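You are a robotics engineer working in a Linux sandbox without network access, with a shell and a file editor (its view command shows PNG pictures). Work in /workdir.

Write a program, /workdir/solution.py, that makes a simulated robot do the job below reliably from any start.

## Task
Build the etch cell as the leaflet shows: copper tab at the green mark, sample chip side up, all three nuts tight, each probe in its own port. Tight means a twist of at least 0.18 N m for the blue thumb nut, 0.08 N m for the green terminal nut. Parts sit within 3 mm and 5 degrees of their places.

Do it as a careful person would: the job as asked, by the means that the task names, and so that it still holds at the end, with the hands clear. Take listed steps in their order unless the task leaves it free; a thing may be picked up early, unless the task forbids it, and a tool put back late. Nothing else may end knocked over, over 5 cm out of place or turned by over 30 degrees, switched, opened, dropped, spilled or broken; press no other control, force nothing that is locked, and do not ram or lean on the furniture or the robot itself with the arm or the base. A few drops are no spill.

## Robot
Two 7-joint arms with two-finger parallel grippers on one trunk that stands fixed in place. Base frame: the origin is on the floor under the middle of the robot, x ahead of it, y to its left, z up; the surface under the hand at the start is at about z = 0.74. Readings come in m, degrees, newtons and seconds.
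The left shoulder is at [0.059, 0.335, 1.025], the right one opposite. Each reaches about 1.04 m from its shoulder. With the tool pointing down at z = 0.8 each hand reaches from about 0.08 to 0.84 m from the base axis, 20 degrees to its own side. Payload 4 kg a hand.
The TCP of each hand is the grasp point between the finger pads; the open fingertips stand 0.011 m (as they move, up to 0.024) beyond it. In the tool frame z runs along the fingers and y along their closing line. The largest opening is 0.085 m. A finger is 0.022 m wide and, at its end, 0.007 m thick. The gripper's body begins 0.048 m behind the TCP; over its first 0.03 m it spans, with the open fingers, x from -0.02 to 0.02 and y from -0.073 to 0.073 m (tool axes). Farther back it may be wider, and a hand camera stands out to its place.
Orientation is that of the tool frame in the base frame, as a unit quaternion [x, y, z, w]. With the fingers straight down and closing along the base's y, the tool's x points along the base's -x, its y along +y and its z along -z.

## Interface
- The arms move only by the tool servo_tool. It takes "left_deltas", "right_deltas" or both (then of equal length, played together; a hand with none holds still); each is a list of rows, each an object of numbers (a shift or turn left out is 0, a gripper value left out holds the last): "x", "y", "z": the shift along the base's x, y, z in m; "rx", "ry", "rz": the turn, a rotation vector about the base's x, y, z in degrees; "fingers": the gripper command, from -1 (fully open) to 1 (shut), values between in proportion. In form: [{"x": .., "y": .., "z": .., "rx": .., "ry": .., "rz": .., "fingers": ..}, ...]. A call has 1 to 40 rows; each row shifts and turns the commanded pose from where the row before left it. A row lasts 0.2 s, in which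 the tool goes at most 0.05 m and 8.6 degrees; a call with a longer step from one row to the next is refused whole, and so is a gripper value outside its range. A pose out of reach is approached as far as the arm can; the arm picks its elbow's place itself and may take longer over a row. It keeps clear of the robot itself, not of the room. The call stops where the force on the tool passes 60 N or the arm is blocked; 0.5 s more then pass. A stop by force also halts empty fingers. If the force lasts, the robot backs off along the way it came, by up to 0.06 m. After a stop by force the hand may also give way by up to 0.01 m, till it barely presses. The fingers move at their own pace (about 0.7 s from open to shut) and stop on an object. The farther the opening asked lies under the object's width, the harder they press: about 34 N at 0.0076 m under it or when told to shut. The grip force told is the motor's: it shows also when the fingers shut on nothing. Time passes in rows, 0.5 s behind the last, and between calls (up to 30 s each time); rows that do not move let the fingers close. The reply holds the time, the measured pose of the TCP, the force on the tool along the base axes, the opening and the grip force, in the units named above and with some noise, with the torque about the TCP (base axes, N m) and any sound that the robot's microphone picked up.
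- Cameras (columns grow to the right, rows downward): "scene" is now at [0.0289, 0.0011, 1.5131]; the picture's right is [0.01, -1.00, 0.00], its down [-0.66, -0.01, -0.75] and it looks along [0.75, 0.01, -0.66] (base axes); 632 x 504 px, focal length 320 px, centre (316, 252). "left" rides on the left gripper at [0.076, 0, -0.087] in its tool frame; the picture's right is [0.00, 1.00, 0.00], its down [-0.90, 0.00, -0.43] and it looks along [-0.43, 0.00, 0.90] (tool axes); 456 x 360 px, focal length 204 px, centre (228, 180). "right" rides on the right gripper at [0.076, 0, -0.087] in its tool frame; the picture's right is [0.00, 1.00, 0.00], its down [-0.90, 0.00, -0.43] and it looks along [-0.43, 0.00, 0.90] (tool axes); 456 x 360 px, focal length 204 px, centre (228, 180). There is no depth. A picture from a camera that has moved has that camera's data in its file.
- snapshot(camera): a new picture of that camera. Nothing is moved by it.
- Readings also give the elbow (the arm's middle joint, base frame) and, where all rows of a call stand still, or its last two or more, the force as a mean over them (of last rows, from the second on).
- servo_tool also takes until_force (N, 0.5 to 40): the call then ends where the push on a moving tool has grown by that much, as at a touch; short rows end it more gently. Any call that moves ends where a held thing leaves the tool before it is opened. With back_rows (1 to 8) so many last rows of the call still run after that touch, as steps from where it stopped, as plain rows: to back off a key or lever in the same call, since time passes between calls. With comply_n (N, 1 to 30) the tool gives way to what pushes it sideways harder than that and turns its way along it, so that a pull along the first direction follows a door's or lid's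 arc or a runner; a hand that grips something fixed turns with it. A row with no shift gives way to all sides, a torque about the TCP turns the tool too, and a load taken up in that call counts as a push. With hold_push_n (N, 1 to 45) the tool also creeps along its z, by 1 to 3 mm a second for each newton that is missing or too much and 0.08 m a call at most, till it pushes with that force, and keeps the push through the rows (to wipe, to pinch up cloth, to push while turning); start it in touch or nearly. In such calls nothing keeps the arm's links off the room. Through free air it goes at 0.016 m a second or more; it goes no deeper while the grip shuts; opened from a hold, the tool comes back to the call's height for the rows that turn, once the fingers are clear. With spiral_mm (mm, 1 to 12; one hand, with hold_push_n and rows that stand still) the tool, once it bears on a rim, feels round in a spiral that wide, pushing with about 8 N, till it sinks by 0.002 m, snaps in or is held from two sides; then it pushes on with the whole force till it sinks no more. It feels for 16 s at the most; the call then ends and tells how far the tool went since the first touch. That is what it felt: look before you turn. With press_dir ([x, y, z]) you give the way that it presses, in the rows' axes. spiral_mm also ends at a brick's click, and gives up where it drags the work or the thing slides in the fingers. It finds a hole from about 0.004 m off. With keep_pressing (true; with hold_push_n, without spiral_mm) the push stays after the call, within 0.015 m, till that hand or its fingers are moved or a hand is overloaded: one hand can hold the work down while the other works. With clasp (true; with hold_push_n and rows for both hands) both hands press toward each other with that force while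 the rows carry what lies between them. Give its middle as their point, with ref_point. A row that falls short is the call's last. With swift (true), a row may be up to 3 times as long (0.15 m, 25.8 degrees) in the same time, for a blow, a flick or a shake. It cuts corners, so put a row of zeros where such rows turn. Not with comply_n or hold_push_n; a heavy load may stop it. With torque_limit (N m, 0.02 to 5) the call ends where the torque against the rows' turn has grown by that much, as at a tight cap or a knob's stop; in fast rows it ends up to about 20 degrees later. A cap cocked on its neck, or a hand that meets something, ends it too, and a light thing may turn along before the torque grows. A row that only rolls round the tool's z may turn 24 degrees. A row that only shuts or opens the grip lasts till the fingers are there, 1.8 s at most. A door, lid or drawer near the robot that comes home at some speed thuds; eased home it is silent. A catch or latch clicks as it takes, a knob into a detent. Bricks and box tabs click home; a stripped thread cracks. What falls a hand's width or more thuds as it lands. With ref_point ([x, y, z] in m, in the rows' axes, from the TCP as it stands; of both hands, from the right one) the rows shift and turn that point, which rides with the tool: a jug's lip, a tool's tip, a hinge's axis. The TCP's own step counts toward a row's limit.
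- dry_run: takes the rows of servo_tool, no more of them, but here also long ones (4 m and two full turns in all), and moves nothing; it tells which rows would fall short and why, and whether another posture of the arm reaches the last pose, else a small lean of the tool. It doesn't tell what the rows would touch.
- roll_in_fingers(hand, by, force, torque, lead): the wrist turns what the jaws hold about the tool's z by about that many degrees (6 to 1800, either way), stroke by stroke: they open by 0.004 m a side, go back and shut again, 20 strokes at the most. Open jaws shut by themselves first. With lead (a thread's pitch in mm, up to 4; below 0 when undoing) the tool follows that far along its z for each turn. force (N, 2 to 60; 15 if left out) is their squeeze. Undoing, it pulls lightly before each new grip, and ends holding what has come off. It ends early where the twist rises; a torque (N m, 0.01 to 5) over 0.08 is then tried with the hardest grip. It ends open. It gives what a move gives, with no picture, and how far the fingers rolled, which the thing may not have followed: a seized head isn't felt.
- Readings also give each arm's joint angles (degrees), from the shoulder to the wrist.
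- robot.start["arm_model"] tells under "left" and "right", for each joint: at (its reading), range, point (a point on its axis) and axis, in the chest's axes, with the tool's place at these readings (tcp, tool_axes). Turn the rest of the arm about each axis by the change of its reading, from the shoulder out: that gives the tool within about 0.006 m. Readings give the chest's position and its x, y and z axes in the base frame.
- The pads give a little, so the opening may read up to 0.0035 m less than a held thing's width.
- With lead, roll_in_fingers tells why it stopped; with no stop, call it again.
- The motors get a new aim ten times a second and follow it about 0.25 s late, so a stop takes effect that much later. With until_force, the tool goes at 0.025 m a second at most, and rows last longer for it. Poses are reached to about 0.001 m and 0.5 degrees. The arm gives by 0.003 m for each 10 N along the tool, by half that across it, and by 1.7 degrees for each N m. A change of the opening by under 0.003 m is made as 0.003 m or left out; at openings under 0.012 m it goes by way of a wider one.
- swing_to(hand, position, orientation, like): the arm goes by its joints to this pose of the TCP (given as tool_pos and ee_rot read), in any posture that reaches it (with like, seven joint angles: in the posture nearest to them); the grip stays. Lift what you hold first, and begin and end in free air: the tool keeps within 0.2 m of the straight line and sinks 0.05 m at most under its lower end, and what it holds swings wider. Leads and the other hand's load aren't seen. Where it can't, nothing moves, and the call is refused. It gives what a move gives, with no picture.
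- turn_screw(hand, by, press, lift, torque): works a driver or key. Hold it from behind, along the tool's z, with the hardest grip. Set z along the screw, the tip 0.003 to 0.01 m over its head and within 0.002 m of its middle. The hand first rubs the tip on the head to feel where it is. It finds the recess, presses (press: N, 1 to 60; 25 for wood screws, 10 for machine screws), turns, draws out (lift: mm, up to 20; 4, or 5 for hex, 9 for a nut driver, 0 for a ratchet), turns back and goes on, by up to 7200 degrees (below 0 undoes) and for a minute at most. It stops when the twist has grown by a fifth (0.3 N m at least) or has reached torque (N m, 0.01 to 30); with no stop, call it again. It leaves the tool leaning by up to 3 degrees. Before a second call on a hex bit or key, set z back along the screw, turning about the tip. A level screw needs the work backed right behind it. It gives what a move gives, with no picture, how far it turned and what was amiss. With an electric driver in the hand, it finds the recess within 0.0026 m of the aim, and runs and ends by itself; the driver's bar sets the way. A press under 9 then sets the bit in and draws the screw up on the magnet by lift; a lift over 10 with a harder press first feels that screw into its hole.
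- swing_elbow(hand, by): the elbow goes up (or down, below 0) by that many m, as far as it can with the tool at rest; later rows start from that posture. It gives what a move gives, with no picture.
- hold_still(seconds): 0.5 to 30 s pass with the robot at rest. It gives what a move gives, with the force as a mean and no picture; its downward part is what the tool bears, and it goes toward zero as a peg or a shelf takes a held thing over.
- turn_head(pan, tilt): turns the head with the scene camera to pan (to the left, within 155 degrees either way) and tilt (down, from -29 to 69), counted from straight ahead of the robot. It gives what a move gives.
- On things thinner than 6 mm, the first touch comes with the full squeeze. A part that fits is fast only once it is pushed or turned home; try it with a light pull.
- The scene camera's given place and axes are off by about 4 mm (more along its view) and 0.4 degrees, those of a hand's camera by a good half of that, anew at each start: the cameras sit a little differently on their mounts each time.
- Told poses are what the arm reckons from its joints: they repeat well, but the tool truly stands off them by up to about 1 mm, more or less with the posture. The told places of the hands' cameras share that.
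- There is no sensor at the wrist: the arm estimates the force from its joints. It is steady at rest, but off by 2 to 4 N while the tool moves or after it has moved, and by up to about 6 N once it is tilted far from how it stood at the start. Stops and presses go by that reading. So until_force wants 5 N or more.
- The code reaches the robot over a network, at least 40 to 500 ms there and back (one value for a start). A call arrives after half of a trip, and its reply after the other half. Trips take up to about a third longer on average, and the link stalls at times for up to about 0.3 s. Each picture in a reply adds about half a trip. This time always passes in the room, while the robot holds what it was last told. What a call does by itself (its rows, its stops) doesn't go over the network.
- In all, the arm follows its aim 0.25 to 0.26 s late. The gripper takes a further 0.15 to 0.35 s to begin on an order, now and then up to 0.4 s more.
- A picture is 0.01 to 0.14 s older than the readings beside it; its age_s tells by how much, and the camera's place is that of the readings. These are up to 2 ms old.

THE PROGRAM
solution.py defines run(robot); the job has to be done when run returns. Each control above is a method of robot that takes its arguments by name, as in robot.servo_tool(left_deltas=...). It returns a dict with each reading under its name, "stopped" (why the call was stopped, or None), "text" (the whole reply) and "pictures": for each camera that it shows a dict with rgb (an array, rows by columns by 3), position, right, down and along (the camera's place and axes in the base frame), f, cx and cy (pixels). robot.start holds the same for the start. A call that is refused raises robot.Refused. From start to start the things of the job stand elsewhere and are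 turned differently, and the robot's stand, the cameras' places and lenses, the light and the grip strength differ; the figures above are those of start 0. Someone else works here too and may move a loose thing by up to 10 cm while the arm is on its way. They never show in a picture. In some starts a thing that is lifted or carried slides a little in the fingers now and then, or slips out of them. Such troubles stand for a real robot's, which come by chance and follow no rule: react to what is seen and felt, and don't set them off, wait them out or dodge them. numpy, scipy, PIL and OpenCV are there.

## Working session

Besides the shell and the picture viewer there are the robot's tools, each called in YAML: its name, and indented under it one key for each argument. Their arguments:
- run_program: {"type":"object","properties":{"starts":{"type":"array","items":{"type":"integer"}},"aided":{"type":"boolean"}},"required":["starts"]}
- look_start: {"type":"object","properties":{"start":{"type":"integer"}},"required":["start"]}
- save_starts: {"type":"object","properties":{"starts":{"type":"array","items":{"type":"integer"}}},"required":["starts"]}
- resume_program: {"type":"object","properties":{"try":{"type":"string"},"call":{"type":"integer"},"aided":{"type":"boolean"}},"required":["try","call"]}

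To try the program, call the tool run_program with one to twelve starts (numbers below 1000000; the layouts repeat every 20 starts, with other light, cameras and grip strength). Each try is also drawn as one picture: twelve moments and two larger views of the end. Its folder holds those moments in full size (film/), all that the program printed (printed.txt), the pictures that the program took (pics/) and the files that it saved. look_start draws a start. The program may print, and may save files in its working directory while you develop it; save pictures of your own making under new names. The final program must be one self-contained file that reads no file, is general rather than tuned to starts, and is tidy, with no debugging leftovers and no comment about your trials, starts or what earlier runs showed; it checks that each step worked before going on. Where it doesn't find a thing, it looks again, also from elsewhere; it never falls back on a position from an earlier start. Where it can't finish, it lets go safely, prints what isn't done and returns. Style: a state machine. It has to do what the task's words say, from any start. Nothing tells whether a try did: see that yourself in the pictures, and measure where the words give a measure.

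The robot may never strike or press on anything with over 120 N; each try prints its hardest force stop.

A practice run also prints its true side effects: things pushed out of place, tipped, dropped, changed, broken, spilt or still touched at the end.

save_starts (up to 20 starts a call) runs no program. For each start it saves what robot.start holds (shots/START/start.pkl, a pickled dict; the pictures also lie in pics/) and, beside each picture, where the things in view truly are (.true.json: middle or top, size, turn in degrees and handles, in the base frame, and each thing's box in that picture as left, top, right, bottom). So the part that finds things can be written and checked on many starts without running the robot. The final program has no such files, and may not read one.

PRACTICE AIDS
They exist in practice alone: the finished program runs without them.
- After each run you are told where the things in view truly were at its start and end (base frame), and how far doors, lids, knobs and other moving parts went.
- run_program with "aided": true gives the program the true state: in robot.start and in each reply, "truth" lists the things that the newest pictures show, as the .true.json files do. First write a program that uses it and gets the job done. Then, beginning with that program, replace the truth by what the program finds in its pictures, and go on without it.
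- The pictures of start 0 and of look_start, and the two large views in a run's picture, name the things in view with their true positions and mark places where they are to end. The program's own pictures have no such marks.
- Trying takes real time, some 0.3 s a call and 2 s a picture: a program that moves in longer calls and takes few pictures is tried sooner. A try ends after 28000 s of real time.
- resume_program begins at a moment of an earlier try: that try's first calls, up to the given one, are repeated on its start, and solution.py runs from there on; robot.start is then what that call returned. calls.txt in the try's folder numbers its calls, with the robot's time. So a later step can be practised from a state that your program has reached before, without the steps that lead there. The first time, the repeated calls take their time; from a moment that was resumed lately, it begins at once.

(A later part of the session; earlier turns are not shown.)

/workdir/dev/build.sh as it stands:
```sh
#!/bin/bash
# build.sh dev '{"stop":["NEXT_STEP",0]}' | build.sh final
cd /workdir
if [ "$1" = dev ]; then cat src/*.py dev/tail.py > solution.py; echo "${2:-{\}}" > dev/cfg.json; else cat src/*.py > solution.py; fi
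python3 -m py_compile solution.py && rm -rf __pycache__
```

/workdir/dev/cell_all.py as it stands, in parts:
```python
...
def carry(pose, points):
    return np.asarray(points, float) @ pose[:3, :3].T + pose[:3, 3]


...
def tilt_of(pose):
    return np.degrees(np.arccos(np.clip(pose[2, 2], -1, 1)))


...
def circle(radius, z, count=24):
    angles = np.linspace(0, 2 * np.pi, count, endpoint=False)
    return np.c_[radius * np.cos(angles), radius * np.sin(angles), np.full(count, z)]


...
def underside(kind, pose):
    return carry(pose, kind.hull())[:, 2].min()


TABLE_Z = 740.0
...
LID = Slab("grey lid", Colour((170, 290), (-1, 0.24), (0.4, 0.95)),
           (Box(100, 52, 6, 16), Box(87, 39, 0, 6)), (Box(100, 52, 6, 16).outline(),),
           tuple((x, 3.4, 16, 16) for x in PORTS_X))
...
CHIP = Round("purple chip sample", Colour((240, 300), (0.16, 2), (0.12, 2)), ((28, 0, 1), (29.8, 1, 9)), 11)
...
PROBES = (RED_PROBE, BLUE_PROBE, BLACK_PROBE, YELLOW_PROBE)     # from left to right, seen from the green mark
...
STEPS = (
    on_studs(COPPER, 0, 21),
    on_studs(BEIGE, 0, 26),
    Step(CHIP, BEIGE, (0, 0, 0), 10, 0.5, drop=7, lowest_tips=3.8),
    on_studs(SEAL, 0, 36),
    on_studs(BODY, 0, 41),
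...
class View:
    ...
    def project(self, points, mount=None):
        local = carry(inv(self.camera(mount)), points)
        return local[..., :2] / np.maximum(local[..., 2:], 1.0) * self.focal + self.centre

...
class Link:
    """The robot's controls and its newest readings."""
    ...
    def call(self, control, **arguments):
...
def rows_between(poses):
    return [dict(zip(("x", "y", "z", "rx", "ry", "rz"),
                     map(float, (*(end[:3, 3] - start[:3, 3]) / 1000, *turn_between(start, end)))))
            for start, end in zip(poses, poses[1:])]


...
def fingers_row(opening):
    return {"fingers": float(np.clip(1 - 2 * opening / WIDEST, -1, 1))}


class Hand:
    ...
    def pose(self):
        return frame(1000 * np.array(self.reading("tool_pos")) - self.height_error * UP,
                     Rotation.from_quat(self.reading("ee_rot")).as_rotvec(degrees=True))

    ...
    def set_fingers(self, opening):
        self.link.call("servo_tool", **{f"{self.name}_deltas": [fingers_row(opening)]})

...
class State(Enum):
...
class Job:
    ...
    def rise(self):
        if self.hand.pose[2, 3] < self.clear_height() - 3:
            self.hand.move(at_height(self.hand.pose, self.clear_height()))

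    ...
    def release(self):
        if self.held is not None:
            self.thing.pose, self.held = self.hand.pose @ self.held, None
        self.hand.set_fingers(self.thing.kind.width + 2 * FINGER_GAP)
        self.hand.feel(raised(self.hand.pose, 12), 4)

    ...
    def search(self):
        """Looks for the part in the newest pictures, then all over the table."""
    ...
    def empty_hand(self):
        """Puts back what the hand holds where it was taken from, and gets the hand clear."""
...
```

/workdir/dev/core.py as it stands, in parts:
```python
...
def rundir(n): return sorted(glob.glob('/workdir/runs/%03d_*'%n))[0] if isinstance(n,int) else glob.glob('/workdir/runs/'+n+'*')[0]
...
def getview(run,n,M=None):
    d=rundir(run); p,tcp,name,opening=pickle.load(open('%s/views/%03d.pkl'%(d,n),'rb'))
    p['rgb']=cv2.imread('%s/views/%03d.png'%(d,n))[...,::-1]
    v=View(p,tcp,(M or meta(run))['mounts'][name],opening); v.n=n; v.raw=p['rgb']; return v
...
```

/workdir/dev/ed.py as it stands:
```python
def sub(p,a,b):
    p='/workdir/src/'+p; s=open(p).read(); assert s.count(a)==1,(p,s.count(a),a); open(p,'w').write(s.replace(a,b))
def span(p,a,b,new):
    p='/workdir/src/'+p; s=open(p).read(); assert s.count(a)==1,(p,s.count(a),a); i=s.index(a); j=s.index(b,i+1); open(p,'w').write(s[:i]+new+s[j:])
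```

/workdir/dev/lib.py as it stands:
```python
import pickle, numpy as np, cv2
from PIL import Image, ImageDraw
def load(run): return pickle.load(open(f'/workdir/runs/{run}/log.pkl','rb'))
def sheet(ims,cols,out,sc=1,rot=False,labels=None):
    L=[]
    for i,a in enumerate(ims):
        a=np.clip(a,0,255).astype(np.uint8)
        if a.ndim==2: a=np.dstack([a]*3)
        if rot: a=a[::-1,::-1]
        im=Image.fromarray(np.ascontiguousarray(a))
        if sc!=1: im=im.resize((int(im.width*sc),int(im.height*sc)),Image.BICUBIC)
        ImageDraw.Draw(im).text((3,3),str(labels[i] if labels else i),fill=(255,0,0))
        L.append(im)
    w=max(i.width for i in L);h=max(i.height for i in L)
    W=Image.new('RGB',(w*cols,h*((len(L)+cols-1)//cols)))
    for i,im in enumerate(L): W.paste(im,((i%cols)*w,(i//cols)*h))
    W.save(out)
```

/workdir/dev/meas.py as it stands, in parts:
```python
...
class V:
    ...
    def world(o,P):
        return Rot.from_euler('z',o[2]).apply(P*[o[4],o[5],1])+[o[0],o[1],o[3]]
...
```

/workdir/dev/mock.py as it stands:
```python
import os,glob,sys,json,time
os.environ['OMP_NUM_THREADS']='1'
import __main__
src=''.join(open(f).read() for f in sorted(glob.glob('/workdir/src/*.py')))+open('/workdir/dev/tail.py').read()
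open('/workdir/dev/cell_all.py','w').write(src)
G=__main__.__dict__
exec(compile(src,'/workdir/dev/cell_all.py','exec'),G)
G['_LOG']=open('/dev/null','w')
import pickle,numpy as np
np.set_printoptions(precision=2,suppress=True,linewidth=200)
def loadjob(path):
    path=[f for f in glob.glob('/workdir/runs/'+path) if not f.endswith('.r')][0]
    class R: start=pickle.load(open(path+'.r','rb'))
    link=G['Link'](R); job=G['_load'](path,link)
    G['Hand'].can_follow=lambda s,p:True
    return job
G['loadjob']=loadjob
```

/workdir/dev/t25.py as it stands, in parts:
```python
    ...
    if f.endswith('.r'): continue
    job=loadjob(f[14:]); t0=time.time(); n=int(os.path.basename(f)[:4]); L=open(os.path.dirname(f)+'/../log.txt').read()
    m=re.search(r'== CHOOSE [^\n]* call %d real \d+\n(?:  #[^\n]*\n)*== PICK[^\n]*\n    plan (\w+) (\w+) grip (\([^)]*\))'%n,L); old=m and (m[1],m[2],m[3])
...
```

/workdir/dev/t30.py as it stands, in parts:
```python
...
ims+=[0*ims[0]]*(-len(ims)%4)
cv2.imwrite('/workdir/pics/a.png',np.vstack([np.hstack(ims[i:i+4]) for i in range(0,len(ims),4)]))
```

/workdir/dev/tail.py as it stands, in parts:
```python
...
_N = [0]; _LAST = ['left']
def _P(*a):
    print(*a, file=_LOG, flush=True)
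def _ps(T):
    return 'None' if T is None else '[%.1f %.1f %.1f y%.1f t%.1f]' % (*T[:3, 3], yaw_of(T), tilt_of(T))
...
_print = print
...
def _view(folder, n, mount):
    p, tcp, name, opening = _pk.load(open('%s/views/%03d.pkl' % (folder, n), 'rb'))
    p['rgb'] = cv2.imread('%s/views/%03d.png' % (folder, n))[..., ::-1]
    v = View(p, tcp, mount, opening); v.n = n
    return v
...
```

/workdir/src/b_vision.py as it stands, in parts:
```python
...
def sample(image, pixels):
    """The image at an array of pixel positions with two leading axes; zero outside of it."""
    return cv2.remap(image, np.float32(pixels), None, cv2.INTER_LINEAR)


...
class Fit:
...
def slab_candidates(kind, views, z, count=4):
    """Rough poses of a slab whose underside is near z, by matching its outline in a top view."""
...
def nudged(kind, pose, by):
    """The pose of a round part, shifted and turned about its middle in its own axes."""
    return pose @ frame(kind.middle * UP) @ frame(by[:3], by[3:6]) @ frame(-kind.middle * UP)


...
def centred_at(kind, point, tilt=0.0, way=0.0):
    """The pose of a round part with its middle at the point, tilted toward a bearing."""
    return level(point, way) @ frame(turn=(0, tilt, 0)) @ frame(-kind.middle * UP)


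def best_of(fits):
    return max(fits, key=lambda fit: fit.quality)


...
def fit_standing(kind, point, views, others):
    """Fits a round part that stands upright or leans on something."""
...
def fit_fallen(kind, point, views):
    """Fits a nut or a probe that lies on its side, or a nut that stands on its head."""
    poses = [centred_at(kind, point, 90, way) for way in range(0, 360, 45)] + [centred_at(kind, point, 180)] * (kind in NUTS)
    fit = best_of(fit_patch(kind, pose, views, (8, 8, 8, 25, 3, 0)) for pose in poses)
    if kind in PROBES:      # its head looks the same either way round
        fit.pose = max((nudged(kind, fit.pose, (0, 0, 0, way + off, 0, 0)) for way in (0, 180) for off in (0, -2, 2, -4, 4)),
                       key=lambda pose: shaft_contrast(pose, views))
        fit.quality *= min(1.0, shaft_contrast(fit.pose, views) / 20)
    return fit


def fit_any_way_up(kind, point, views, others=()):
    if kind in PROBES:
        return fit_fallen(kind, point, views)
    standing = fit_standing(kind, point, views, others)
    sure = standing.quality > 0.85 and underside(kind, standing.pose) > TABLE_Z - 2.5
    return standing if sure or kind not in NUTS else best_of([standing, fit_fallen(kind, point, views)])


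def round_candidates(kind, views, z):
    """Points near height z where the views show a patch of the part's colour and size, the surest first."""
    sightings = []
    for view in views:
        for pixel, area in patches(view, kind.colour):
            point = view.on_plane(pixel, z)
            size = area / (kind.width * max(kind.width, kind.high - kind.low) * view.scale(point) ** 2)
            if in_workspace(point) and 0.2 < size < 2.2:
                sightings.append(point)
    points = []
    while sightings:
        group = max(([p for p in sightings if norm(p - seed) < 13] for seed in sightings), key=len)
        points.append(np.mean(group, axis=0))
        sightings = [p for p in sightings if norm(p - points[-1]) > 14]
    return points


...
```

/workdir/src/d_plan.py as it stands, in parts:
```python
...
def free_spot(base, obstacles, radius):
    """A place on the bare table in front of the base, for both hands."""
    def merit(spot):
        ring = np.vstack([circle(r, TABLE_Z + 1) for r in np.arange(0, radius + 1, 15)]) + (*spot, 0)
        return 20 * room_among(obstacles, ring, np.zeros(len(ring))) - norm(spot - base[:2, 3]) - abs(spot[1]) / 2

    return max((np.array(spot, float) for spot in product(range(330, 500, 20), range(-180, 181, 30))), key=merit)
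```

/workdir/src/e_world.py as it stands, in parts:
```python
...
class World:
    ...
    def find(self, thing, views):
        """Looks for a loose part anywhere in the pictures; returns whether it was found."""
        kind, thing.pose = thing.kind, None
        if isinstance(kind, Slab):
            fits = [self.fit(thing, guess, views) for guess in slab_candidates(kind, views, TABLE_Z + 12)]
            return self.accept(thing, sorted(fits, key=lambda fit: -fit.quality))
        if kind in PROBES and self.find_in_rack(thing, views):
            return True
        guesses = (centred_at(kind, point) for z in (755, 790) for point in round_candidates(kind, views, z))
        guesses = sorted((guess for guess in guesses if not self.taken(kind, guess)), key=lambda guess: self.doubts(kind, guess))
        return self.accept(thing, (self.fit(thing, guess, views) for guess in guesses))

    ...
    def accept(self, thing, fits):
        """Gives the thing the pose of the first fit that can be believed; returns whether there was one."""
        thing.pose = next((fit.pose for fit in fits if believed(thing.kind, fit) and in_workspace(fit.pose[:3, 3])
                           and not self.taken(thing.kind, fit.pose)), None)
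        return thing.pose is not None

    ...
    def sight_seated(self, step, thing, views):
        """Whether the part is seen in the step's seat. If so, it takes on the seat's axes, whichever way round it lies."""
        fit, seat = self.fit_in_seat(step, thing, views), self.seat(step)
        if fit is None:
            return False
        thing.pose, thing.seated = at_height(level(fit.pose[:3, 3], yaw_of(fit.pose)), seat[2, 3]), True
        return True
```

run_program:
  starts: [100,107]
  aided: true

```text
start 100: the program ran to its end; ended at 250 s after 124 calls; force stops 0; side effects: none; picture: runs/023_start100/film.png
truly, at the start (base frame, m): etch cell base middle [0.64, -0.029, 0.779], turned -91.0 degrees; copper contact plate middle [0.571, 0.235, 0.765], turned -90.0 degrees; beige sample plate middle [0.672, 0.235, 0.761], turned -90.0 degrees; purple chip sample middle [0.525, 0.155, 0.753], turned -90.0 degrees; black seal plate middle [0.75, 0.235, 0.758], turned -90.0 degrees; white cell body middle [0.685, -0.295, 0.775], turned -90.0 degrees; orange spacer ring middle [0.597, -0.332, 0.75], turned -105.0 degrees; orange spacer ring middle [0.6, -0.379, 0.75], turned -90.0 degrees; grey cell lid middle [0.595, -0.233, 0.756], turned -90.0 degrees; red counter electrode middle [0.762, -0.317, 0.787], turned -90.0 degrees; blue reference electrode middle [0.762, -0.229, 0.787], turned -90.0 degrees; black heat probe middle [0.762, -0.361, 0.787], turned -90.0 degrees; yellow gas tube middle [0.762, -0.273, 0.787], turned -90.0 degrees; blue thumb nut middle [0.507, -0.273, 0.756], turned 14.0 degrees; blue thumb nut middle [0.535, -0.381, 0.756], turned 90.0 degrees; green terminal nut middle [0.48, 0.326, 0.75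], turned -164.0 degrees
truly, at the end (base frame, m): etch cell base middle [0.64, -0.029, 0.779], turned -91.0 degrees; copper contact plate middle [0.571, 0.235, 0.765], turned -90.0 degrees; beige sample plate middle [0.672, 0.235, 0.761], turned -90.0 degrees; purple chip sample middle [0.471, 0.021, 0.745], turned 39.0 degrees; black seal plate middle [0.75, 0.235, 0.758], turned -90.0 degrees; white cell body middle [0.685, -0.295, 0.775], turned -90.0 degrees; orange spacer ring middle [0.597, -0.332, 0.75], turned -105.0 degrees; orange spacer ring middle [0.6, -0.379, 0.75], turned -90.0 degrees; grey cell lid middle [0.595, -0.233, 0.756], turned -90.0 degrees; blue thumb nut middle [0.507, -0.273, 0.756], turned 14.0 degrees; blue thumb nut middle [0.535, -0.381, 0.756], turned 90.0 degrees; green terminal nut middle [0.48, 0.326, 0.75], turned -164.0 degrees; plate parts board middle [0.64, 0.235, 0.748], turned -90.0 degrees; probe parts board middle [0.64, -0.295, 0.767], turned -90.0 degrees
steps done 0 calls 124 real 323 cpu 19 MB 131

start 107: the program ran to its end; ended at 232 s after 124 calls; force stops 0; side effects: none; picture: runs/023_start107/film.png
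truly, at the start (base frame, m): etch cell base middle [0.658, 0.025, 0.779], turned -96.0 degrees; copper contact plate middle [0.572, 0.303, 0.765], turned -88.0 degrees; beige sample plate middle [0.673, 0.306, 0.761], turned -88.0 degrees; purple chip sample middle [0.528, 0.221, 0.753], turned -88.0 degrees; black seal plate middle [0.751, 0.308, 0.758], turned -88.0 degrees; white cell body middle [0.685, -0.245, 0.775], turned -90.0 degrees; orange spacer ring middle [0.472, -0.293, 0.742], turned 25.0 degrees; orange spacer ring middle [0.6, -0.329, 0.75], turned -90.0 degrees; grey cell lid middle [0.595, -0.183, 0.756], turned -90.0 degrees; red counter electrode middle [0.762, -0.267, 0.787], turned -90.0 degrees; blue reference electrode middle [0.762, -0.179, 0.787], turned -90.0 degrees; black heat probe middle [0.762, -0.311, 0.787], turned -90.0 degrees; yellow gas tube middle [0.762, -0.223, 0.787], turned -90.0 degrees; blue thumb nut middle [0.529, -0.285, 0.756], turned -90.0 degrees; blue thumb nut middle [0.535, -0.331, 0.756], turned 90.0 degrees; green terminal nut middle [0.523, 0.381, 0.756], turned 92.0 degrees
truly, at the end (base frame, m): etch cell base middle [0.658, 0.025, 0.779], turned -96.0 degrees; copper contact plate middle [0.572, 0.303, 0.765], turned -88.0 degrees; beige sample plate middle [0.673, 0.306, 0.761], turned -88.0 degrees; purple chip sample middle [0.47, 0.02, 0.745], turned 53.0 degrees; black seal plate middle [0.751, 0.308, 0.758], turned -88.0 degrees; white cell body middle [0.685, -0.245, 0.775], turned -90.0 degrees; orange spacer ring middle [0.472, -0.293, 0.742], turned 25.0 degrees; grey cell lid middle [0.595, -0.183, 0.756], turned -90.0 degrees; blue thumb nut middle [0.529, -0.285, 0.756], turned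 -90.0 degrees; blue thumb nut middle [0.535, -0.331, 0.756], turned 90.0 degrees; green terminal nut middle [0.523, 0.381, 0.756], turned 92.0 degrees; plate parts board middle [0.641, 0.305, 0.748], turned -88.0 degrees; probe parts board middle [0.64, -0.245, 0.767], turned -90.0 degrees
steps done 0 calls 124 real 304 cpu 20 MB 130
```

```bash
cd /workdir/dev; grep -h "^AT\|^plan" ../runs/023*/log.txt; cat > t32.py <<'E'
from core import *
import re
ims=[];lab=[]
for s in (100,107):
    run='023_start%d'%s
    for l in open(rundir(run)+'/log.txt'):
        if l.startswith('AT'):
            for n in eval(l[l.rindex('['):]):
                v=getview(run,n); c=np.int32(v.project(np.array([470,20,750.]))); ims.append(cv2.resize(v.raw[c[1]-26:c[1]+26,c[0]-26:c[0]+26],None,fx=4.5,fy=4.5,interpolation=cv2.INTER_CUBIC)); lab.append('%d %d'%(s,n))
sheet(ims,4,'/workdir/pics/a.png',1,True,lab)
E
python3 t32.py
```

```text
plan [516.0 150.2 772.8 y30.0 t45.0] [470.0 19.8 764.8 y90.0 t45.0]
AT [469.3 -5.1 755.3 y-50.5 t90.2] [83, 86]
plan [469.3 -19.0 770.2 y89.9 t34.8] [466.1 34.4 763.0 y105.0 t55.0]
AT [470.6 20.6 750.8 y-75.1 t179.7] [108, 111]
plan [521.1 214.7 772.8 y45.0 t45.0] [490.0 19.8 764.8 y90.0 t45.0]
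AT [490.1 -4.9 755.8 y-135.7 t90.2] [83, 86]
plan [490.0 -18.9 770.7 y89.6 t34.8] [466.1 34.4 763.0 y105.0 t55.0]
AT [469.6 20.3 751.4 y-75.2 t179.9] [108, 111]
```

View /workdir/pics/a.png

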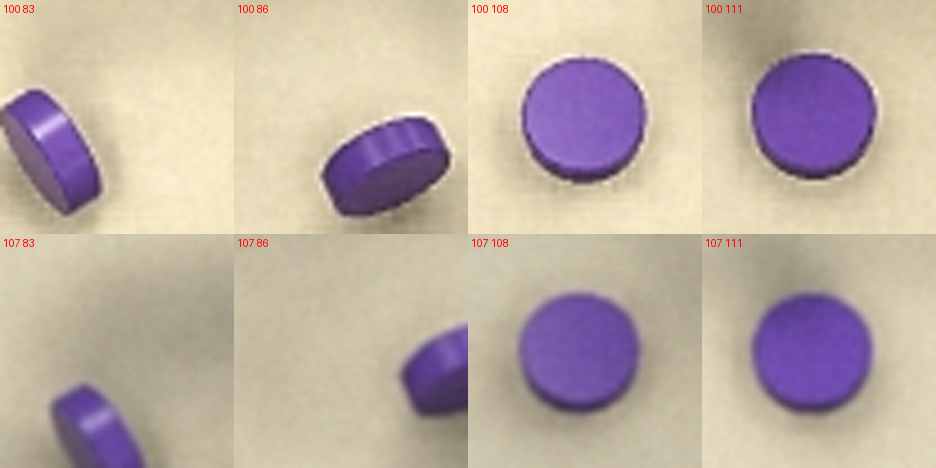

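```bash
cd /workdir/dev; python3 - <<'E'
from ed import *
span('b_vision.py','def fit_any_way_up(','def round_candidates(','''def chip_right_way_round(pose, views):
    """The sample at this pose or turned over, whichever has its pale chip on the face where the views show it."""
    votes = 0.0
    for view in views:
        eye = carry(inv(pose), view.eye)
        middle, rim = (sample(view.rgb, view.project(carry(pose, circle(radius, CHIP.height * (eye[2] > 0))))[None])[0]
                       for radius in (2.5, 10.5))
        votes += eye[2] / norm(eye) * np.clip(norm(middle.mean(axis=0) - np.median(rim, axis=0)) - 30, -20, 20)
    return pose if votes > 0 else nudged(CHIP, pose, (0, 0, 0, 180, 0, 0))


def fit_any_way_up(kind, point, views, others=()):
    if kind in PROBES:
        return fit_fallen(kind, point, views)
    fit = fit_standing(kind, point, views, others)
    if fit.quality < 0.85 or underside(kind, fit.pose) < TABLE_Z - 2.5:
        fit = best_of([fit, fit_fallen(kind, point, views)])
    return Fit(chip_right_way_round(fit.pose, views), fit.quality) if kind is CHIP else fit


''')
sub('b_vision.py','Fits a nut or a probe that lies on its side, or a nut that stands on its head.','Fits a round part that lies on its side, or a nut that stands on its head.')
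sub('e_world.py','''            fits = [self.fit(thing, guess, views) for guess in slab_candidates(kind, views, TABLE_Z + 12)]
            return self.accept(thing, sorted(fits, key=lambda fit: -fit.quality))
''','''            tiers = ([self.fit(thing, guess, views) for guess in slab_candidates(kind, views, TABLE_Z + z)] for z in (12, 32, 52))
            return any(self.accept(thing, sorted(fits, key=lambda fit: -fit.quality)) for fits in tiers)
''')
sub('e_world.py','''        if fit is None:
            return False
''','''        if fit is None or step.kind is CHIP and tilt_of(chip_right_way_round(seat, views)) > 90:
            return False
''')
sub('d_plan.py','product(range(330, 500, 20)','product(range(370, 500, 20)')
E
cat > t33.py <<'E'
import mock,glob
for s in (100,107):
    job=loadjob('023_start%d/states/*NEXT_STEP'%s); th=next(t for t in job.world.parts if t.kind is CHIP)
    for ns,p in (((83,86),(470+20*(s==107),0,755)),((108,111),(470,20,745))):
        V=[_view('/workdir/runs/023_start%d'%s,n,job.hands[0].mount) for n in ns]
        f=job.world.fit(th,centred_at(CHIP,np.array(p,float)),V); ok=job.world.find(th,V)
        _print(s,ns,'%.2f'%f.quality,_ps(f.pose),f.pose[:3,2],ok,_ps(th.pose))
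for f in sorted(glob.glob('/workdir/runs/02[12]*/states/*NEXT_STEP')):
    job=loadjob(f[14:])
    if job.step.kind is CHIP and job.step in job.done:
        seat=job.world.seat(job.step); r=[]
        for v in job.views:
            m,rim=(sample(v.rgb,v.project(carry(seat,circle(radius,9)))[None])[0] for radius in (2.5,10.5)); r.append(int(norm(m.mean(0)-np.median(rim,axis=0))))
        _print(f[23:25],r,end=' ')
E
python3 t33.py
cat > p7.py <<'E'
# lets parts go while they are carried, to exercise the recovery
import re as _re
_S=int(_re.search(r'start(\d+)',_os.getcwd())[1]); _rng=np.random.default_rng(_S); _drops=Counter(); _plan=[None]
_pick=Job.pick
def _p(self):
    k=self.thing.kind; n=_drops[self.step]
    p=(0.0 if isinstance(k,Slab) and k is not LID and _S%2 else 0.85) if n==0 else 0.3 if n==1 and k in PROBES else 0
    _plan[0]=('lift' if _rng.random()<.2 else 'carry') if _rng.random()<p else None
    return _pick(self)
Job.pick=_p
_follow=Hand.follow
def _f(self,route,**o):
    if _plan[0] and job.held is not None and not o and (job.state is State.PICK)==(_plan[0]=='lift'):
        rows=rows_between(route)[:40]; k=int(_rng.integers(2,max(3,len(rows)-1))); _plan[0]=None; _drops[job.step]+=1
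        rows=rows[:k+3]; rows[k].update(fingers_row(job.thing.kind.width+12)); self.aim=None; self.parked=False
        self.link.call('servo_tool',**{self.name+'_deltas':rows}); self.set_fingers(0)
        _P('DROP',job.thing.kind.name,_ps(self.pose@job.held)); return 'DEV drop'
    return _follow(self,route,**o)
Hand.follow=_f
def _t(self):
    if self.held is not None: self.release()
    self.rise(); self.thing.seated=True; self.done[self.step]=self.thing; return State.NEXT_STEP
Job.tighten=_t
_fin=Job.finish
def _fi(self):
    if len(self.done)<len(STEPS) and (isinstance(self.step.kind,Round)) and self.step not in self.done:
        print('SKIP',self.step.kind.name)
        try: self.empty_hand()
        except Trouble: pass
        self.done[self.step]=self.thing; return State.NEXT_STEP if len(self.done)<len(STEPS) else _fin(self)
    return _fin(self)
Job.finish=_fi
Job.inspect=lambda self: State.FINISH
_c2=Link.call
def _c3(self,control,**kw):
    r=_c2(self,control,**kw)
    if control=='snapshot' and 'truth' in r: _pk.dump(r['truth'],open('views/%03d.tru'%_N[0],'wb'))
    return r
Link.call=_c3
_pr=print
def print(*a,**k):
    if 'file' not in k and not _re.search('SKIP|Not done|built',str(a)): return _P('PRINT',*a)
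    _pr(*a,**k)
E
./build.sh dev '{"patch":"/workdir/dev/p7.py","troubles":5}'
```

```text
100 (83, 86) 0.96 [471.8 -3.0 754.9 y178.8 t90.0] [0.02 1.   0.  ] True [471.7 -4.1 754.9 y-1.4 t90.0]
100 (108, 111) 0.97 [470.5 21.1 749.0 y0.0 t180.0] [ 0. -0. -1.] True [470.5 21.1 749.0 y0.0 t180.0]
107 (83, 86) 0.96 [493.0 -3.1 754.9 y-179.8 t90.0] [-0.  1.  0.] True [493.0 -3.0 754.9 y0.1 t90.0]
107 (108, 111) 0.97 [470.2 20.7 749.0 y0.0 t180.0] [ 0. -0. -1.] True [470.2 20.6 749.0 y0.0 t180.0]
40 [107, 112] 41 [103, 98] 43 [125, 97] 44 [102, 85] 45 [122, 98] 48 [106, 111] 49 [97, 106] 50 [94, 113] 52 [109, 119] 57 [107, 91] 58 [112, 100] 60 [90, 95] 62 [113, 115] 66 [119, 110] 67 [94, 75] 71 [91, 107] 72 [99, 100] 73 [102, 100] 74 [100, 99] 75 [99, 103] 76 [118, 95] 77 [127, 94] 79 [102, 97] 
```

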